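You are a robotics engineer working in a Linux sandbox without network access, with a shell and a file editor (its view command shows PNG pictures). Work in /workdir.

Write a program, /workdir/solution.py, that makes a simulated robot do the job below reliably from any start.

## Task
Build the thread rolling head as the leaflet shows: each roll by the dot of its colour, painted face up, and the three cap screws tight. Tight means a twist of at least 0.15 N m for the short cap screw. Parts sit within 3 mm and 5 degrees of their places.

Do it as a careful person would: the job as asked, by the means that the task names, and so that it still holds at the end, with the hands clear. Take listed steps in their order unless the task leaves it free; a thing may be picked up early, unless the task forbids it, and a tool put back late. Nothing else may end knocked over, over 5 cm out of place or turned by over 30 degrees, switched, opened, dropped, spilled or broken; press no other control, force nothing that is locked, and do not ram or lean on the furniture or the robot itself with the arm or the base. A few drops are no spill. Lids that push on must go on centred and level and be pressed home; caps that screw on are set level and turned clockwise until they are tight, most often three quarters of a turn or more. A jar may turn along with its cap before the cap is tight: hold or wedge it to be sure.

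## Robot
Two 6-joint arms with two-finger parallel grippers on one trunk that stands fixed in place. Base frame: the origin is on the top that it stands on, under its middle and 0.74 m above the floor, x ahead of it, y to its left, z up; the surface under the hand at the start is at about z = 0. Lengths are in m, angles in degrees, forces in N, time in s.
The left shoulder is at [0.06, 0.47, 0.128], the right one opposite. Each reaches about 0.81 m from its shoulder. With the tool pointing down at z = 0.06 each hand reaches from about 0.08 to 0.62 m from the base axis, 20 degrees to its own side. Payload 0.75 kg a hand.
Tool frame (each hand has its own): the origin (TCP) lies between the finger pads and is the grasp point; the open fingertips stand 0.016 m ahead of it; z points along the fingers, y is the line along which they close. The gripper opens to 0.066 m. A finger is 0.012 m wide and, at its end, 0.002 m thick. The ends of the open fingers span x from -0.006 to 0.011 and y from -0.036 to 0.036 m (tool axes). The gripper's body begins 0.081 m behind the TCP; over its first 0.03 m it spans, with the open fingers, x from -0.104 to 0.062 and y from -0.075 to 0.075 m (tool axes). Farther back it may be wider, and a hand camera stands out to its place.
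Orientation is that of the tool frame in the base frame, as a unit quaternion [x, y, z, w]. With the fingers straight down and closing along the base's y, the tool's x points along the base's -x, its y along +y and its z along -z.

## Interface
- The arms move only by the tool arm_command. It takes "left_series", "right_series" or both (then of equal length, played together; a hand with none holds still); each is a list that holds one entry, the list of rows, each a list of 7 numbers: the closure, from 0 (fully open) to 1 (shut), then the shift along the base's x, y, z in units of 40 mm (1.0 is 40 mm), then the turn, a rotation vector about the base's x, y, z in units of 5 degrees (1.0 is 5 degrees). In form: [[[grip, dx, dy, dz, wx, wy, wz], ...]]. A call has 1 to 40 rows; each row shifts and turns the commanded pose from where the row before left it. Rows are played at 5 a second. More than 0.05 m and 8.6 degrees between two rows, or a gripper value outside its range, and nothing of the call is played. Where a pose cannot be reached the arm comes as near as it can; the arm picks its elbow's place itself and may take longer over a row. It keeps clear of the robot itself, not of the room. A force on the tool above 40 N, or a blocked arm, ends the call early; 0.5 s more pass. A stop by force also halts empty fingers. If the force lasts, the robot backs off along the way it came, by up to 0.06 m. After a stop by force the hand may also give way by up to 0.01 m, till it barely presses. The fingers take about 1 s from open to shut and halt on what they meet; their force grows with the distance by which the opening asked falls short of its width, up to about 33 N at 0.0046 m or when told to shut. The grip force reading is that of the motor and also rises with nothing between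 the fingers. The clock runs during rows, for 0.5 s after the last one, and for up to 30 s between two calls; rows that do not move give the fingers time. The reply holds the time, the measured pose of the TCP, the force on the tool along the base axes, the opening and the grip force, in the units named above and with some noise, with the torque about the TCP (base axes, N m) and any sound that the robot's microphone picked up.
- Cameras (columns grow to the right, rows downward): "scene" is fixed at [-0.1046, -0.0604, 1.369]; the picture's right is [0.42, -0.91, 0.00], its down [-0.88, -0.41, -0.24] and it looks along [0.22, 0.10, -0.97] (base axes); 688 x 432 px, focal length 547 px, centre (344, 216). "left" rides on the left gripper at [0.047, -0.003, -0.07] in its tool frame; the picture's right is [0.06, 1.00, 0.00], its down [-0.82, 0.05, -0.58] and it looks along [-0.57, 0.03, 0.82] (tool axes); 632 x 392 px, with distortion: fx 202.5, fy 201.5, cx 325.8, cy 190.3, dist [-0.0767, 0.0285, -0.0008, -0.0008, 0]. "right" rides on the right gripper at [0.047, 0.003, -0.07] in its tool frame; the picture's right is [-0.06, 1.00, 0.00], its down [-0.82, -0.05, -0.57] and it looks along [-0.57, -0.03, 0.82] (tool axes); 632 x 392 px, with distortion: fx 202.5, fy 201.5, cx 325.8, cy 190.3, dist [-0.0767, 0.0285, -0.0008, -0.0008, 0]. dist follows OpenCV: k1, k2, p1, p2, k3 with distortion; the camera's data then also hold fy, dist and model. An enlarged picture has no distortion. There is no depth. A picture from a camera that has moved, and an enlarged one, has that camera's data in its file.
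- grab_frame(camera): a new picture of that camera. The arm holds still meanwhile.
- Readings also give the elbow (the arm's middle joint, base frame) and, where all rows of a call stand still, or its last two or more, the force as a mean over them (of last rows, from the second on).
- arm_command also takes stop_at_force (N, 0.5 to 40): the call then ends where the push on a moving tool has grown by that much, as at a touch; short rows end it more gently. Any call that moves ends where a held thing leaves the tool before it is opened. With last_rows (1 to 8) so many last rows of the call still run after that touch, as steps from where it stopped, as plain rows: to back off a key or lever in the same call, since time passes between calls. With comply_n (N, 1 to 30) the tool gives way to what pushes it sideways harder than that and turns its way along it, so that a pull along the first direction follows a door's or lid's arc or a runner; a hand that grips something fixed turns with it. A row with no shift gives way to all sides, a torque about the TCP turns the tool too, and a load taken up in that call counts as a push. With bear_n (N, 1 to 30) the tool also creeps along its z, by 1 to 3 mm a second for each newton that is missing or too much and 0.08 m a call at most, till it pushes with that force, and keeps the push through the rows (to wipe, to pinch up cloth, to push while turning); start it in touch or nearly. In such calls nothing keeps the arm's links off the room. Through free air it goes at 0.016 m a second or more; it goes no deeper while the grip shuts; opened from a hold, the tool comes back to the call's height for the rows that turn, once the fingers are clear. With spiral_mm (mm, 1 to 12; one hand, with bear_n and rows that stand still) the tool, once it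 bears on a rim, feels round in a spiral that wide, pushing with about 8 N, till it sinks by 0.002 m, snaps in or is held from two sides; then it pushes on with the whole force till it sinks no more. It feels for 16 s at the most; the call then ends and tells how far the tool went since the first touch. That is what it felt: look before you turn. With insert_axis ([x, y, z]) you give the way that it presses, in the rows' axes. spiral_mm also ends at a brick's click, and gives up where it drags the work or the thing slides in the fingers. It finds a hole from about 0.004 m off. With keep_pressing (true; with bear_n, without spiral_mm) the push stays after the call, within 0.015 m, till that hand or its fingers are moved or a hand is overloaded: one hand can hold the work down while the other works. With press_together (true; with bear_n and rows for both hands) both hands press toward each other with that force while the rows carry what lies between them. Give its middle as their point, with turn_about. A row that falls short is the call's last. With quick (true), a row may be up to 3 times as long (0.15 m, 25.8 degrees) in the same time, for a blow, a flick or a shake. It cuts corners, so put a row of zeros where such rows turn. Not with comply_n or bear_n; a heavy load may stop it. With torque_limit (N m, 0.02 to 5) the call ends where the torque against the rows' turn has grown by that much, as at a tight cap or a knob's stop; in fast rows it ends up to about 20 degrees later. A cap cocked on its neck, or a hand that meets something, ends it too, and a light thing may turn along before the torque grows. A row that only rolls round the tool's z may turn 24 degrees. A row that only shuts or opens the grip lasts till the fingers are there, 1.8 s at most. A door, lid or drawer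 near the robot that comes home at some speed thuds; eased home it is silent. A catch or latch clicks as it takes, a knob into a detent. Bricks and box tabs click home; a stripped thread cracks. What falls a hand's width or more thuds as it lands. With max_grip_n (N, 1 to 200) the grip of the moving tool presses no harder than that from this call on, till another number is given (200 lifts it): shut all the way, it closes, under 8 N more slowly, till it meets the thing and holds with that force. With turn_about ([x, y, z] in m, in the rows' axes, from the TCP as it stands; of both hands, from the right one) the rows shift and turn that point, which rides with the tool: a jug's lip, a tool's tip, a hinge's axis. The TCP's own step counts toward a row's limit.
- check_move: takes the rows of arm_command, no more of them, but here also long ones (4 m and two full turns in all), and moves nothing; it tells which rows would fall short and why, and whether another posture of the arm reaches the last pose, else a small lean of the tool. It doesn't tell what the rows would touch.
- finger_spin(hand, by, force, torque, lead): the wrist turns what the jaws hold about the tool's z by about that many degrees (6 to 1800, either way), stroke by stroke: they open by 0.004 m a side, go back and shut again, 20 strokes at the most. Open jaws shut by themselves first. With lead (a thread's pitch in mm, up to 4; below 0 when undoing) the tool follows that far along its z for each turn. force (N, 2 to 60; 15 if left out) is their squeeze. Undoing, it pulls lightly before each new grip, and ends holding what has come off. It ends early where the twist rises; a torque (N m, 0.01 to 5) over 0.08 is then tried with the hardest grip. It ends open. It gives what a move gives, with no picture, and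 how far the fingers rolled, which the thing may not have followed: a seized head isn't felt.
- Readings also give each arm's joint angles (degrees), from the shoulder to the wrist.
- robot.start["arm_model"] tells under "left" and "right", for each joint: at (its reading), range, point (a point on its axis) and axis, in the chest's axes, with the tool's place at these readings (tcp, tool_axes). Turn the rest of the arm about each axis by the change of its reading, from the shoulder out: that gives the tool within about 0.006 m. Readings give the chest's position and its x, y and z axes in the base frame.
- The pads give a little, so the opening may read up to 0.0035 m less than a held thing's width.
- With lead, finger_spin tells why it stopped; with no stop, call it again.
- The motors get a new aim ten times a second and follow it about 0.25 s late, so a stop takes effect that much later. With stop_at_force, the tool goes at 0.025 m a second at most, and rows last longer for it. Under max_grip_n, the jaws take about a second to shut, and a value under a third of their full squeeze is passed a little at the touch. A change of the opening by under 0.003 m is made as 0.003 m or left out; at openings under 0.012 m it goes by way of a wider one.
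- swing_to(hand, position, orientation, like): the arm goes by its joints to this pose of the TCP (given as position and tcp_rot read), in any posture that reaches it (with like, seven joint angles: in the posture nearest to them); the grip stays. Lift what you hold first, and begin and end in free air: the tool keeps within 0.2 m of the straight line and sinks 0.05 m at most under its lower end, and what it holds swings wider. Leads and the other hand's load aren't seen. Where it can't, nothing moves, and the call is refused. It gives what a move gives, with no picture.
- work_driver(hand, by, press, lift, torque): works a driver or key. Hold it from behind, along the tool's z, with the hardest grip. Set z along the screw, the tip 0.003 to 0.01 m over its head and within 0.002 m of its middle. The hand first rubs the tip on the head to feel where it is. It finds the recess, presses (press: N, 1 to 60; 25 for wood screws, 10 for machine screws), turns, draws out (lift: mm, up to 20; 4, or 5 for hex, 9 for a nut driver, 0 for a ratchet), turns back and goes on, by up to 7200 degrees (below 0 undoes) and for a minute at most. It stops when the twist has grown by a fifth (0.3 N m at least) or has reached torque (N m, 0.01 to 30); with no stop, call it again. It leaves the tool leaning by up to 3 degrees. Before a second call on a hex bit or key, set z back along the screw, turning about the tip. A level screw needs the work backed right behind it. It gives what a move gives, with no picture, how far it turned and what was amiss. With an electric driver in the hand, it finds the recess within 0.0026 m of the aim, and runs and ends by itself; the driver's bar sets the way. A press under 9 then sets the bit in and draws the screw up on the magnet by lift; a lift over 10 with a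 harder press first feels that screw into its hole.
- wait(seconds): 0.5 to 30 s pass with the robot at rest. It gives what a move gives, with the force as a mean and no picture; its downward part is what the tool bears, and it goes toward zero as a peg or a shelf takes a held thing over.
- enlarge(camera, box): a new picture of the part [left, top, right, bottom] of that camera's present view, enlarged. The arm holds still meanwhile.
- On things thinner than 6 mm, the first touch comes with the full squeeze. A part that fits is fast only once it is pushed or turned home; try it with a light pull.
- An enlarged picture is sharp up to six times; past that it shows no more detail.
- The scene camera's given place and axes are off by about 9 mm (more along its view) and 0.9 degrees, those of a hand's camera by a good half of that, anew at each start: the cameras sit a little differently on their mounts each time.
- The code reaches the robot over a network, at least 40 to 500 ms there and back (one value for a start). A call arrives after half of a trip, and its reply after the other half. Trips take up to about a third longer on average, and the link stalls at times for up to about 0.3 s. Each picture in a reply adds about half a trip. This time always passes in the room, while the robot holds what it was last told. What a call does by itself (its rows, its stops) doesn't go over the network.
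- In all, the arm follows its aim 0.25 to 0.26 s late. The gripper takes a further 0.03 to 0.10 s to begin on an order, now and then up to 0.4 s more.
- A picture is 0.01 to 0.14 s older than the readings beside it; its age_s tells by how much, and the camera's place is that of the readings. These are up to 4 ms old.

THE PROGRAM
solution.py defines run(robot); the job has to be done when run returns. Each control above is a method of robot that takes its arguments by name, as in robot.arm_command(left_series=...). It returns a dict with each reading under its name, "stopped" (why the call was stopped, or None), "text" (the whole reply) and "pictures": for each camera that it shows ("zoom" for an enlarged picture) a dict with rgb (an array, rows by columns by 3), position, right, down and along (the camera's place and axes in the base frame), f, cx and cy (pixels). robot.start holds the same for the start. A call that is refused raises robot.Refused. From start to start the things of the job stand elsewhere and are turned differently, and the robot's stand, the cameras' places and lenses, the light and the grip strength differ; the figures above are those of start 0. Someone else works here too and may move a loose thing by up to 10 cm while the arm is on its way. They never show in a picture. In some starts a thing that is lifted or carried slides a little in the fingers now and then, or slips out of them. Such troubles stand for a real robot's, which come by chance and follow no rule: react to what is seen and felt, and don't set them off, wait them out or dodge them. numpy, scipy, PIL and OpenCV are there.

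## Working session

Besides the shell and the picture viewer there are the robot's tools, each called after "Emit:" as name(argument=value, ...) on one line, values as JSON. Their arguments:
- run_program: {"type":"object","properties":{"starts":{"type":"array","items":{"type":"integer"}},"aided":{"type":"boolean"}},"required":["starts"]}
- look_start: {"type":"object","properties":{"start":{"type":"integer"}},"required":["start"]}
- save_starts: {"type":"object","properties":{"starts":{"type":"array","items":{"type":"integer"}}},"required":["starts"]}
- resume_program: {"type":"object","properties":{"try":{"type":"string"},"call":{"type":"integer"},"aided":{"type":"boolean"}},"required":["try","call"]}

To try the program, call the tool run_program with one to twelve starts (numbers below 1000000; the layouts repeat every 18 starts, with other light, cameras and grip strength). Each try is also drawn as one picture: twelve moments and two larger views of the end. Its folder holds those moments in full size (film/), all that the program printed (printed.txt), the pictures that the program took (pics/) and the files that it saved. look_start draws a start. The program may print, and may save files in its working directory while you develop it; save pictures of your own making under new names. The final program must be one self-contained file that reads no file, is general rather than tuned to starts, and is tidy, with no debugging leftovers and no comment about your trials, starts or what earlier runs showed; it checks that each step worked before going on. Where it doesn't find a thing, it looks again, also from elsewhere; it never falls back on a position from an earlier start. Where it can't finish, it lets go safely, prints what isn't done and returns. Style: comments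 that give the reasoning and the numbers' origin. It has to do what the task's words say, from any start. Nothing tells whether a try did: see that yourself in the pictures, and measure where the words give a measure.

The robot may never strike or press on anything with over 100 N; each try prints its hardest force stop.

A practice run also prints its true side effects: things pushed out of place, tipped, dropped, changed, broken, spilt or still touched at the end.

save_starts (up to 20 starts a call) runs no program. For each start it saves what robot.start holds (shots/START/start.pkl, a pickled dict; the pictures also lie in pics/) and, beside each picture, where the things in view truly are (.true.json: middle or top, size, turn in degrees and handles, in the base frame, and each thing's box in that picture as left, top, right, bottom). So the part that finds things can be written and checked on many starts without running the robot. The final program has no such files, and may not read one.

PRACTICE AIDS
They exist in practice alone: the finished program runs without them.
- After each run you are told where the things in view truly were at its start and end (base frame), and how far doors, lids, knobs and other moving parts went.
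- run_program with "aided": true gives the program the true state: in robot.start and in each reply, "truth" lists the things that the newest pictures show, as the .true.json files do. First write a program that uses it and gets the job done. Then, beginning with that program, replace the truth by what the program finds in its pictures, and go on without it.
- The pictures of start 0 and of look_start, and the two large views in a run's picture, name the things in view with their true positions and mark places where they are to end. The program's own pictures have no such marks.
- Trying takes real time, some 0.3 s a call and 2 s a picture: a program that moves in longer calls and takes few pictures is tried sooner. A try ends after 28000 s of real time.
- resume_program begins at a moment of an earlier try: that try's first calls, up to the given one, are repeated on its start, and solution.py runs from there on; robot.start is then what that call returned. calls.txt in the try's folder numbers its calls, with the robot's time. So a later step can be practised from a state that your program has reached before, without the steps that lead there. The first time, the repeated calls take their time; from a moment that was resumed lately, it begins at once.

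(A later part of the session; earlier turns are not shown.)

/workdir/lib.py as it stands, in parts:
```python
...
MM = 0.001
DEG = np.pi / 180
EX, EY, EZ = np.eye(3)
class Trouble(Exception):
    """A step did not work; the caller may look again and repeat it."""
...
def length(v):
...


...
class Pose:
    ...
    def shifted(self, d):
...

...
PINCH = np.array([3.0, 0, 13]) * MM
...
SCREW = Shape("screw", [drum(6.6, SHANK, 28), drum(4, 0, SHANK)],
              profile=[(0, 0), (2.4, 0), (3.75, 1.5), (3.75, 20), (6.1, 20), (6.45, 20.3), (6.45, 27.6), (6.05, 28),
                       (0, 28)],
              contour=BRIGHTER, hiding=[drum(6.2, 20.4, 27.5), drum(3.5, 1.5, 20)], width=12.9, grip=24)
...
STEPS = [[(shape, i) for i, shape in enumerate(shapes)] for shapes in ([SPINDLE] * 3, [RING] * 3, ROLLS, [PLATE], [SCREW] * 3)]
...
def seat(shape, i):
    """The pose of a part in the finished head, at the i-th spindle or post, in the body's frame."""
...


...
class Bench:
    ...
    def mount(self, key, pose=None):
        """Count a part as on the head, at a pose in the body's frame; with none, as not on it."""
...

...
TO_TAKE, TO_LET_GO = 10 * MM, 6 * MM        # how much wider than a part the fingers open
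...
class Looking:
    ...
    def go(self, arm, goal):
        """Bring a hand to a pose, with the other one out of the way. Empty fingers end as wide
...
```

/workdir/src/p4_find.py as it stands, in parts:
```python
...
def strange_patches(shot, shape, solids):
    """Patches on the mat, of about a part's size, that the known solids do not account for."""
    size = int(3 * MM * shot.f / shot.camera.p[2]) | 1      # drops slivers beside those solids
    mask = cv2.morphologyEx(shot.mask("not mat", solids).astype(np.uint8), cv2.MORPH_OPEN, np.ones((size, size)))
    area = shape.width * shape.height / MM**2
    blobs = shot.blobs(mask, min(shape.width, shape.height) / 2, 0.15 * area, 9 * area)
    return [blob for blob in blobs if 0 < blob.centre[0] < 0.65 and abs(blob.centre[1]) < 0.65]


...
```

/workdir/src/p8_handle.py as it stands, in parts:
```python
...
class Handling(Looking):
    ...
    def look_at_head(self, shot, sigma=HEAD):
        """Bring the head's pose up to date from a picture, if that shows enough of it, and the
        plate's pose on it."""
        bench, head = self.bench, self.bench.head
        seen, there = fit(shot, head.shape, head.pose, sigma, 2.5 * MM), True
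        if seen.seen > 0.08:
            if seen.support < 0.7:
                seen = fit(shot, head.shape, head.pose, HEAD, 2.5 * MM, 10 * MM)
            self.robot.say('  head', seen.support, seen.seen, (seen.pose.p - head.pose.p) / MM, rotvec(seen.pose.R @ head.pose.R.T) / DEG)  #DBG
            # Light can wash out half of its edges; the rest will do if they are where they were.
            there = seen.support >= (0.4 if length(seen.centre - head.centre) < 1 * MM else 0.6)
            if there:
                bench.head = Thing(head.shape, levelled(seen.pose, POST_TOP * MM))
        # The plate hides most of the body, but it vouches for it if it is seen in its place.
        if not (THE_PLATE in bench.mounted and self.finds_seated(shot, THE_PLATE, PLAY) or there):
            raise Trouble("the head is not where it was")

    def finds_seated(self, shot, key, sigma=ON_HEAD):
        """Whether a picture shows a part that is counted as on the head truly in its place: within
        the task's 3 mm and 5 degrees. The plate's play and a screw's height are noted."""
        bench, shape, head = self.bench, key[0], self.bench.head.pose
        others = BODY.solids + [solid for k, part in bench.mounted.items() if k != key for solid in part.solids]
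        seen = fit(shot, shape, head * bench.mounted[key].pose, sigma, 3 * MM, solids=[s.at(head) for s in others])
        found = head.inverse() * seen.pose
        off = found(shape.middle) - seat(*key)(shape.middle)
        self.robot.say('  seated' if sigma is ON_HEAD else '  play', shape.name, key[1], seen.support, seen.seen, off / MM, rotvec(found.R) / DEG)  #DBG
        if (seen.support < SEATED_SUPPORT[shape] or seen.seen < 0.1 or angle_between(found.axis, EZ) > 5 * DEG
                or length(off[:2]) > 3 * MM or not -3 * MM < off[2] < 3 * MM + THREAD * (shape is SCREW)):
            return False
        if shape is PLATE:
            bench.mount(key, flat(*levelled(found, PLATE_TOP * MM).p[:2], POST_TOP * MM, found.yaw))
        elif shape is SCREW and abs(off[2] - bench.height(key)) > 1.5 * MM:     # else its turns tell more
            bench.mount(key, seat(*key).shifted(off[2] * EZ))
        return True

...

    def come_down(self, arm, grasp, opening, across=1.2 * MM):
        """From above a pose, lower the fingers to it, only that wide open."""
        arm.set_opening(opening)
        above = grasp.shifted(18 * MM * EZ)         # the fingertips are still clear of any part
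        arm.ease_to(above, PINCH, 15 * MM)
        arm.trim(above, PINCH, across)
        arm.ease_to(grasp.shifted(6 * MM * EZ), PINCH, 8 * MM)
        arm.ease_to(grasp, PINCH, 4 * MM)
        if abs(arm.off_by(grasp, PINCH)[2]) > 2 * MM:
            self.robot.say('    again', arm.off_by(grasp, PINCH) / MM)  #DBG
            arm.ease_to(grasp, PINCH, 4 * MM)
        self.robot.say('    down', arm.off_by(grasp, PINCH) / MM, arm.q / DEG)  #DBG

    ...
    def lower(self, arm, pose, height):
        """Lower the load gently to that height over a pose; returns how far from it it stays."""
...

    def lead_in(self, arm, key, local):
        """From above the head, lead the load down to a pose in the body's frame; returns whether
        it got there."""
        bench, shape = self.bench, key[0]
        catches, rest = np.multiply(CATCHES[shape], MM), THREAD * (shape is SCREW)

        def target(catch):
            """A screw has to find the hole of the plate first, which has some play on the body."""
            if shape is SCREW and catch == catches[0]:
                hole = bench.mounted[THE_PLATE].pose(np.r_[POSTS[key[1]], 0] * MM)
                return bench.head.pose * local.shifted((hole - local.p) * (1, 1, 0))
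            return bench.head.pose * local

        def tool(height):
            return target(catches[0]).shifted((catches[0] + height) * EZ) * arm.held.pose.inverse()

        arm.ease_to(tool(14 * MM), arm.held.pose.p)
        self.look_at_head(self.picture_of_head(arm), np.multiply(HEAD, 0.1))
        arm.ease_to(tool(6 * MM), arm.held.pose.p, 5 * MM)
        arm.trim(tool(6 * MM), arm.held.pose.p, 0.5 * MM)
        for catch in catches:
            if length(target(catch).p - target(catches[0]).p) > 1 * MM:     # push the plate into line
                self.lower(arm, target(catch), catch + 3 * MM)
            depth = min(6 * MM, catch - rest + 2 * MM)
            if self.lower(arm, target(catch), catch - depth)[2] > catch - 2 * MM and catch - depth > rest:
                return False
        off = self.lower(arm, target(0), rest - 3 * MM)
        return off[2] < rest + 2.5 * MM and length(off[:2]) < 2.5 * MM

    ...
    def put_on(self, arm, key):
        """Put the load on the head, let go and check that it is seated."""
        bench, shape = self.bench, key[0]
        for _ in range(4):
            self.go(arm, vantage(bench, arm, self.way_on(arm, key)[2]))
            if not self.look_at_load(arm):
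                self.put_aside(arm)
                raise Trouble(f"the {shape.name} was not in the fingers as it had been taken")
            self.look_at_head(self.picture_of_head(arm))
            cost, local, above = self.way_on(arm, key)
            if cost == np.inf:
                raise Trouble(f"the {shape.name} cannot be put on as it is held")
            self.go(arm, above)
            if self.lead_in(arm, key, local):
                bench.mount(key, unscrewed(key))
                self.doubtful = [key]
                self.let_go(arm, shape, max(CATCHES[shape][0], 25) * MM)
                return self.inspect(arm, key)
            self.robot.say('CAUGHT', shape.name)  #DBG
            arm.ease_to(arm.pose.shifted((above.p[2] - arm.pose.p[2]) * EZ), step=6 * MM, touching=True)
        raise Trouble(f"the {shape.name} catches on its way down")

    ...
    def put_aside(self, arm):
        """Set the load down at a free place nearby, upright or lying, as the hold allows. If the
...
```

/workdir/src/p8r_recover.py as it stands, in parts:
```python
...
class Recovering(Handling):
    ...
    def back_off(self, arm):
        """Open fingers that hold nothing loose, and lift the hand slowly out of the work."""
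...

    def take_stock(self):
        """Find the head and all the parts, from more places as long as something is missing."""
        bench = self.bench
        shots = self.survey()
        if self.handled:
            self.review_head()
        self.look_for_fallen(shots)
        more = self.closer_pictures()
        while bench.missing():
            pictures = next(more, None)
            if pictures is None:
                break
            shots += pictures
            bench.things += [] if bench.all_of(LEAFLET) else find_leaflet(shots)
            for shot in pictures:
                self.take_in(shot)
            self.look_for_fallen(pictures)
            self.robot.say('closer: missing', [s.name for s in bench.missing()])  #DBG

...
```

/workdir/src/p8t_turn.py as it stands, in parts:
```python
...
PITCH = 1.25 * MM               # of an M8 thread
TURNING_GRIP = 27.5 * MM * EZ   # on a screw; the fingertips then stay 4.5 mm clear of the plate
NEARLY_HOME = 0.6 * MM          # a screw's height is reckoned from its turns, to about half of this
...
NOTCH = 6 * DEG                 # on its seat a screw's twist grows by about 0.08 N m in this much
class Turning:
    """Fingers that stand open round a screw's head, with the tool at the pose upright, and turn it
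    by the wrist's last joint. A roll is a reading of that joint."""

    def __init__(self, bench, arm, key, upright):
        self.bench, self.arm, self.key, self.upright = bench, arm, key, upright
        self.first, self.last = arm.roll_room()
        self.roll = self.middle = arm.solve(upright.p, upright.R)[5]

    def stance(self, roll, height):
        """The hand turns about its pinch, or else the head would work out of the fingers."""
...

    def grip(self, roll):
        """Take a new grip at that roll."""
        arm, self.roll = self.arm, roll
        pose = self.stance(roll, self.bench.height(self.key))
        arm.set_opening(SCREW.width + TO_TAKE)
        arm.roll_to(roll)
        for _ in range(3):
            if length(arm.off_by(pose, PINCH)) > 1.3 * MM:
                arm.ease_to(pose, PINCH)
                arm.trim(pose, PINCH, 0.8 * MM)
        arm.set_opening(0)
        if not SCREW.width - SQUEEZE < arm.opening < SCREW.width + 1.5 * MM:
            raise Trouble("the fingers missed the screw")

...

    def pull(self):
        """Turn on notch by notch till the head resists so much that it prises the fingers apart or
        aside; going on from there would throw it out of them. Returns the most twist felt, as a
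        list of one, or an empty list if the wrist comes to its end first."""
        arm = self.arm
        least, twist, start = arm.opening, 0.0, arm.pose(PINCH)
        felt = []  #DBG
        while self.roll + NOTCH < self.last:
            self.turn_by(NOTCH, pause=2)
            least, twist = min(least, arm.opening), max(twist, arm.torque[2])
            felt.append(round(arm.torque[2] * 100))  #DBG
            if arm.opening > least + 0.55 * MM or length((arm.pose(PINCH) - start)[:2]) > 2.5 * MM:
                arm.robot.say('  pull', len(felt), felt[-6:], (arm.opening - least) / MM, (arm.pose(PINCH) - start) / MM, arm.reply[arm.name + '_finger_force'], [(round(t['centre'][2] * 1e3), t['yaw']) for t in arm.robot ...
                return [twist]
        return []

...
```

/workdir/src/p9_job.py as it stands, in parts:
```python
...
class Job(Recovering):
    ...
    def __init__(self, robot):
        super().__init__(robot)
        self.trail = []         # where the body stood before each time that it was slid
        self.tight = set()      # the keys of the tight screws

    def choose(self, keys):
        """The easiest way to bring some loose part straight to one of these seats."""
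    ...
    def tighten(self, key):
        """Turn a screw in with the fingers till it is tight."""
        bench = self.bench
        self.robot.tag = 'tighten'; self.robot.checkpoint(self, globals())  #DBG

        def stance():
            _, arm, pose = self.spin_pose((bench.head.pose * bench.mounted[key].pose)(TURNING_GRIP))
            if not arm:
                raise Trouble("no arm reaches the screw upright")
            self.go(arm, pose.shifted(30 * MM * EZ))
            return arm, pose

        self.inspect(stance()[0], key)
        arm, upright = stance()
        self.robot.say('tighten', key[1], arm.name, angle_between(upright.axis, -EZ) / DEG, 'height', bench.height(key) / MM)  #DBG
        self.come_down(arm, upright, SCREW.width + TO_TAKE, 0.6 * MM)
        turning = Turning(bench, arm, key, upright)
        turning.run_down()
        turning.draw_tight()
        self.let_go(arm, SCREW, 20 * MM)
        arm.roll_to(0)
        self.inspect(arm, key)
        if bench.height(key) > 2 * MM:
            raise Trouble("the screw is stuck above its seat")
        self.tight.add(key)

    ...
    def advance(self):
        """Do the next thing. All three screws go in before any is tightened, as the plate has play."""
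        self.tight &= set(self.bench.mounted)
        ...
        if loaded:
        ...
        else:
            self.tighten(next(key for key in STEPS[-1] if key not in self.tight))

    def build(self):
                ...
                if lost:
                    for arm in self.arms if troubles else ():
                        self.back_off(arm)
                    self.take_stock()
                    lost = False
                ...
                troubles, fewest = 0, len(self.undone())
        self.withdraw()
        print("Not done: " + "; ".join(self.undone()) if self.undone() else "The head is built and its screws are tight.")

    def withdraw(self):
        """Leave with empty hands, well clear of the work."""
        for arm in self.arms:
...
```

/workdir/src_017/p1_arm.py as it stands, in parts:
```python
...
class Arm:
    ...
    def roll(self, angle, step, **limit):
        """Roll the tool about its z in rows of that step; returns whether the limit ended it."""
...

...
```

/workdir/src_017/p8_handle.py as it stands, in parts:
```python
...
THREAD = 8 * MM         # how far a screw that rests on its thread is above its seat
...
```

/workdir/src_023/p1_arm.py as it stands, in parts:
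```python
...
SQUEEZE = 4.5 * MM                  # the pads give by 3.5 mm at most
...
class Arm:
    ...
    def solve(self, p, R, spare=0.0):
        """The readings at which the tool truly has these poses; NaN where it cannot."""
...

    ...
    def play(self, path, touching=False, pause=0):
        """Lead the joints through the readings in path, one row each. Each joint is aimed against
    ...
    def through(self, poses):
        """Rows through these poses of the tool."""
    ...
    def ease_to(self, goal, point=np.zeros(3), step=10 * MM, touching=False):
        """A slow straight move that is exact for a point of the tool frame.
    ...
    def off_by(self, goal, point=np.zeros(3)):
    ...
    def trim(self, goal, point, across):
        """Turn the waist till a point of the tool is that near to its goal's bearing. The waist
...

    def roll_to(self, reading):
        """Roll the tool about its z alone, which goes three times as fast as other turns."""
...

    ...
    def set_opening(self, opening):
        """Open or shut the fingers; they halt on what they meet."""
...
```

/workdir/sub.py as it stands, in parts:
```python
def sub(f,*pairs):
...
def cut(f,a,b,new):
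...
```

```bash
cd /workdir; cp -r src src_026; python3 - <<'E'
from sub import *
sub('src/p1_arm.py',
('''    def roll_to(self, reading):''','''    def settle(self, goal, point, low, across):
        """Bring a point of the tool the last few mm to its goal: at most 1.3 mm higher, that much
        lower and that far aside. Each move scatters by about as much, so it may take several. The
        last is always downward, which is the most exact."""
        for leniency in np.linspace(1, 1.5, 6):
            off = self.off_by(goal, point) / leniency
            if -low < off[2] < 1.3 * MM and length(off[:2]) < across:
                break
            if off[2] < 0:
                self.ease_to(goal.shifted(4 * MM * EZ), point, 4 * MM)
            self.ease_to(goal, point, 4 * MM)
            self.robot.say('    settle', self.off_by(goal, point) / MM)  #DBG
            if length(self.off_by(goal, point)) > 9 * MM:
                raise Trouble(f"something is in the way of the {self.name} hand")

    def roll_to(self, reading):'''))
sub('src/p4_find.py',('abs(blob.centre[1]) < 0.65]','abs(blob.centre[1]) < 0.58]'))
sub('src/p8_handle.py',
('''            # Light can wash out half of its edges; the rest will do if they are where they were.
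            there = seen.support >= (0.4 if length(seen.centre - head.centre) < 1 * MM else 0.6)''',
'''            # A flat view can wash out most of its edges; a few will do if they are where they were.
            there = seen.support >= (0.3 if length(seen.centre - head.centre) < 2.5 * MM else 0.6)'''),
('''not -3 * MM < off[2] < 3 * MM + THREAD * (shape is SCREW)):''','''not -3 * MM < off[2] < (THREAD + 6 * MM if shape is SCREW else 3 * MM)):'''),
('''abs(off[2] - bench.height(key)) > 1.5 * MM:     # else''','''abs(off[2] - bench.height(key)) > 3.5 * MM:     # else'''),
('''        arm.ease_to(grasp, PINCH, 4 * MM)
        if abs(arm.off_by(grasp, PINCH)[2]) > 2 * MM:
            self.robot.say('    again', arm.off_by(grasp, PINCH) / MM)  #DBG
            arm.ease_to(grasp, PINCH, 4 * MM)
''','''        arm.settle(grasp, PINCH, 2.5 * MM, 2.5 * MM)
'''),
('''    def lead_in(self, arm, key, local):
        """From above the head, lead the load down to a pose in the body's frame; returns whether
        it got there."""''','''    def lead_in(self, arm, key, local):
        """From above the head, lead the load down to a pose in the body's frame; returns how far
        short of it the load stops."""'''),
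('''                return False
        off = self.lower(arm, target(0), rest - 3 * MM)
        return off[2] < rest + 2.5 * MM and length(off[:2]) < 2.5 * MM
''','''                return catch - rest
        off = self.lower(arm, target(0), rest - 3 * MM)
        return max(off[2] - rest, length(off[:2]))
'''),
('''        for _ in range(4):
            self.go(arm, vantage''','''        # An arm may be 3 mm off its readings, so what stops a little short time after time is home.
        for allowed in np.array([2.5, 3.5, 4.5, 5.5]) * MM:
            self.go(arm, vantage'''),
('''            if self.lead_in(arm, key, local):''','''            if self.lead_in(arm, key, local) < allowed:'''),
('''                self.put_aside(arm)
                raise Trouble(f"the {shape.name} was not in the fingers as it had been taken")''',
'''                raise Trouble(f"the {shape.name} is not in the fingers as it was taken")'''))
cut('src/p8t_turn.py','''    def grip(self, roll):''','''    def pull(self):''','''    def grip(self, roll, deep=False):
        """Take a new grip at that roll. A deep one is safe from slipping off the head, but may
        miss its flats and give little twist."""
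        arm = self.arm
        pose = self.stance(roll, self.bench.height(self.key) - deep * MM)
        arm.set_opening(SCREW.width + TO_TAKE)
        if abs(roll - self.roll) > 5 * NOTCH:       # open fingers that swing round would brush the boss
            arm.ease_to(arm.pose.shifted(12 * MM * EZ), PINCH, 8 * MM)
            arm.roll_to(roll)
            arm.ease_to(pose.shifted(9 * MM * EZ), PINCH)
            arm.trim(pose, PINCH, 1.2 * MM)
        else:
            arm.roll_to(roll)
        arm.settle(pose, PINCH, (2.5 if deep else 1.3) * MM, 1.8 * MM)
        arm.set_opening(0)
        if not SCREW.width - SQUEEZE < arm.opening < SCREW.width + 1.5 * MM:
            raise Trouble("the fingers missed the screw")
        # From here the hand must not rise, or it would lift a screw that has not yet caught.
        self.roll, self.depth = roll, 2 * deep * MM - min(arm.off_by(pose, PINCH)[2], 0)

    def turn_by(self, angle, pause=0):
        """Turn the screw, following its thread down."""
        height = self.bench.height(self.key)
        angles = np.linspace(0, angle, int(angle / (8 * DEG)) + 2)[1:]
        heights = np.maximum(height - angles / (2 * np.pi) * PITCH, 0)
        path = self.arm.through([self.stance(self.roll + a, h - self.depth) for a, h in zip(angles, heights)])
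        self.bench.mount(self.key, seat(*self.key).shifted(heights[-1] * EZ))
        self.roll += angle
        self.arm.play(path, touching=True, pause=pause)

    def run_down(self):
        """Turn the screw in long strokes till it is nearly home."""
        while (angle := (self.bench.height(self.key) - NEARLY_HOME) / PITCH * 2 * np.pi) > NOTCH:
            self.grip(self.first, deep=True)
            self.turn_by(min(angle, self.last - self.first))
            self.arm.robot.say('  stroke', self.bench.height(self.key) / MM, self.arm.opening / MM, self.arm.torque[2] * 100, self.arm.off_by(self.stance(self.roll, self.bench.height(self.key)), PINCH) / MM)  #DBG

''')
sub('src/p8t_turn.py',
('''        self.roll = self.middle = arm.solve(upright.p, upright.R)[5]
''','''        self.roll = self.middle = arm.solve(upright.p, upright.R)[5]
        self.depth = 0.0        # how much lower than TURNING_GRIP the fingers hold
'''),
('''    """Fingers that stand open round a screw's head, with the tool at the pose upright, and turn it
    by the wrist's last joint. A roll is a reading of that joint."""''','''    """Fingers that turn a screw by the wrist's last joint; a roll is a reading of that joint. They
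    start open above the pose upright."""'''))
sub('src/p9_job.py',
('''        self.come_down(arm, upright, SCREW.width + TO_TAKE, 0.6 * MM)
''','''        self.come_down(arm, upright, SCREW.width + TO_TAKE)
'''),
('''        self.tight = set()      # the keys of the tight screws
''','''        self.tight = set()      # the keys of the tight screws
        self.tried = []         # a screw's key for each time that it was begun
'''),
('''        self.robot.tag = 'tighten'; self.robot.checkpoint(self, globals())  #DBG
''','''        self.robot.tag = 'tighten'; self.robot.checkpoint(self, globals())  #DBG
        self.tried.append(key)
'''),
('''self.tighten(next(key for key in STEPS[-1] if key not in self.tight))''','''self.tighten(min((key for key in STEPS[-1] if key not in self.tight), key=self.tried.count))'''),
('''                    for arm in self.arms if troubles else ():
                        self.back_off(arm)
                    self.take_stock()''','''                    if troubles:
                        self.get_clear()
                    self.take_stock()'''),
('''        self.withdraw()
        print(''','''        self.get_clear(and_park=True)
        print('''))
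cut('src/p9_job.py','''
    def withdraw(self):''',None,'')
sub('src/p8r_recover.py',
('''    def take_stock(self):''','''    def get_clear(self, and_park=False):
        """Bring both hands out of the work and empty them, as far as that can be done."""
        for arm in self.arms:
            for action in (self.back_off, self.put_aside) + (self.park,) * and_park:
                try:
                    if arm.held or action != self.put_aside:
                        action(arm)
                except (Trouble, self.robot.Refused) as trouble:
                    print(f"Trouble: {trouble}")
                    self.robot.say('TROUBLE in get_clear', trouble)  #DBG

    def take_stock(self):'''))
sub('src/p8_handle.py',('''    def come_down(self, arm, grasp, opening, across=1.2 * MM):''','''    def come_down(self, arm, grasp, opening):'''),('''arm.trim(above, PINCH, across)''','''arm.trim(above, PINCH, 1.2 * MM)'''))
sub('src/p8t_turn.py',('''They
    start open above the pose upright."""''','''They
    start open round its head, with the tool at the pose upright."""'''))
E
./build.sh m_job.py; grep -B12 -A12 "^\[118 .*TROUBLE" runs/026_start51/say.txt | cut -c1-150 | sed 's/  */ /g'
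```

```text
[101 184s] trim -0.81 [ 1. -0.3 0. ]
[102 185s] trim -0.29 [ 0.4 -0.1 -0.9]
[103 187s] lower to 7.0 [-0.3 0.1 7.6] [0.1 0.5 0.5] 12.8
[104 190s] lower to -3.0 [-0. -0.4 0. ] [ 0.5 0.7 10. ] 12.8
[109 197s] head 0.97 0.86 [-0. 0.1 -0.1] [-0. 0. 0.]
[109 197s] seated spindle 2 0.76 0.61 [-0.5 0.1 0.3] [ 0.2 0.2 -0. ]
[109 197s] fetch spindle left 1.07 [358.4 154.4 36.2] lean 0.05
[111 200s] look spindle [95 62 95 62] [-0.6 1.1 -0.2] 0.76
[113 205s] trim -0.83 [0.9 0.2 1.4]
[115 210s] down [ 0.4 0.3 -1. ] [-46.7 22.3 93.5 1.3 65.3 20.8]
[116 211s] shut 12.8 24.8 [0.1 0.5 1.2]
[117 214s] deliver spindle 1 0.23 lean 0.18
[118 218s] TROUBLE the spindle has slipped out of the fingers
[149 253s] survey: missing ['spindle'] head [211.5 101.2 -0.4] 0.88 leaflet(566,-14) leaflet(566,-11) ring(507,174) screw(389,1) plate(396,393) spind
[151 264s] head 0.98 0.87 [0.1 0.2 0.1] [ 0. -0.1 0. ]
[151 264s] seated spindle 0 0.7 0.69 [-0.1 -0.5 0.2] [-0.4 0.4 -0. ]
[151 264s] seated spindle 1 0.23 0.76 [-0.4 0.4 0.6] [ 0.1 -0.2 0. ]
[151 264s] seated spindle 2 0.58 0.65 [-0. -0.4 -1.5] [-0.8 -0.4 -0. ]
[154 274s] head 0.76 0.84 [ 0.1 -0.1 0.3] [ 0.1 0. -0. ]
[154 274s] seated spindle 1 0.13 0.75 [-0.2 -0.2 0.3] [-0.8 -0.1 -0. ]
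[156 277s] head 0.89 0.9 [0.2 0.2 0.1] [-0.1 -0.1 0. ]
[156 277s] seated spindle 1 0.22 0.72 [-0.6 -0.2 -0.6] [1.5 1. 0. ]
[160 282s] closer: missing ['spindle']
[164 287s] closer: missing ['spindle']
[168 292s] fallen? spindle [146.4 142. 6.9] 182.81 [61] 0.83
```

```bash
cd /workdir; ls; wc -l src/*.py; cat build.sh m_job.py
```

```text
__pycache__
a1.py
a10.py
a11.py
a12.py
a13.py
a14.py
a15.py
a16.py
a17.py
a18.py
a19.py
a2.py
a3.py
a4.py
a5.py
a6.py
a7.py
a8.py
a9.py
bm.py
bm2.py
build.sh
dev.py
ev.py
fs.py
hs.py
kk.py
lib.py
ln.py
ln2.py
m_cal.py
m_chk.py
m_col.py
m_drop.py
m_job.py
m_mot.py
m_ramp.py
m_res.py
m_sur.py
m_tq.py
meas.py
mo.py
mo2.py
mo3.py
mo4.py
mo5.py
mo6.py
mo7.py
mont.py
off.py
off2.py
pics
pl.py
pv.py
replay.py
rs.py
runs
shots
solution.py
src
src_017
src_023
src_026
start0
sub.py
t1.py
t2.py
t3.py
tw.py
tw2.py
v
vis0.py
viz.py
   170 src/p0_head.py
   337 src/p1_arm.py
   294 src/p2_vision.py
   176 src/p3_shapes.py
   171 src/p4_find.py
   134 src/p5_bench.py
   145 src/p6_plan.py
   164 src/p7_look.py
   253 src/p8_handle.py
    69 src/p8r_recover.py
    94 src/p8t_turn.py
   213 src/p9_job.py
  2220 total
#!/bin/bash
# build.sh MAIN  -> dev solution.py ; lib.py always holds the parts without main
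cat src/p*.py > lib.py
{ cat lib.py; cat $1; cat <<'E'


_run = run
def run(robot):
    import sys; sys.path.insert(0, '/workdir')
    from dev import Log
    robot = Log(robot)
    try: _run(robot)
    finally: robot.save()
E
} > solution.py; python3 -c "import solution"


def run(robot):
    Job(robot).build()
```

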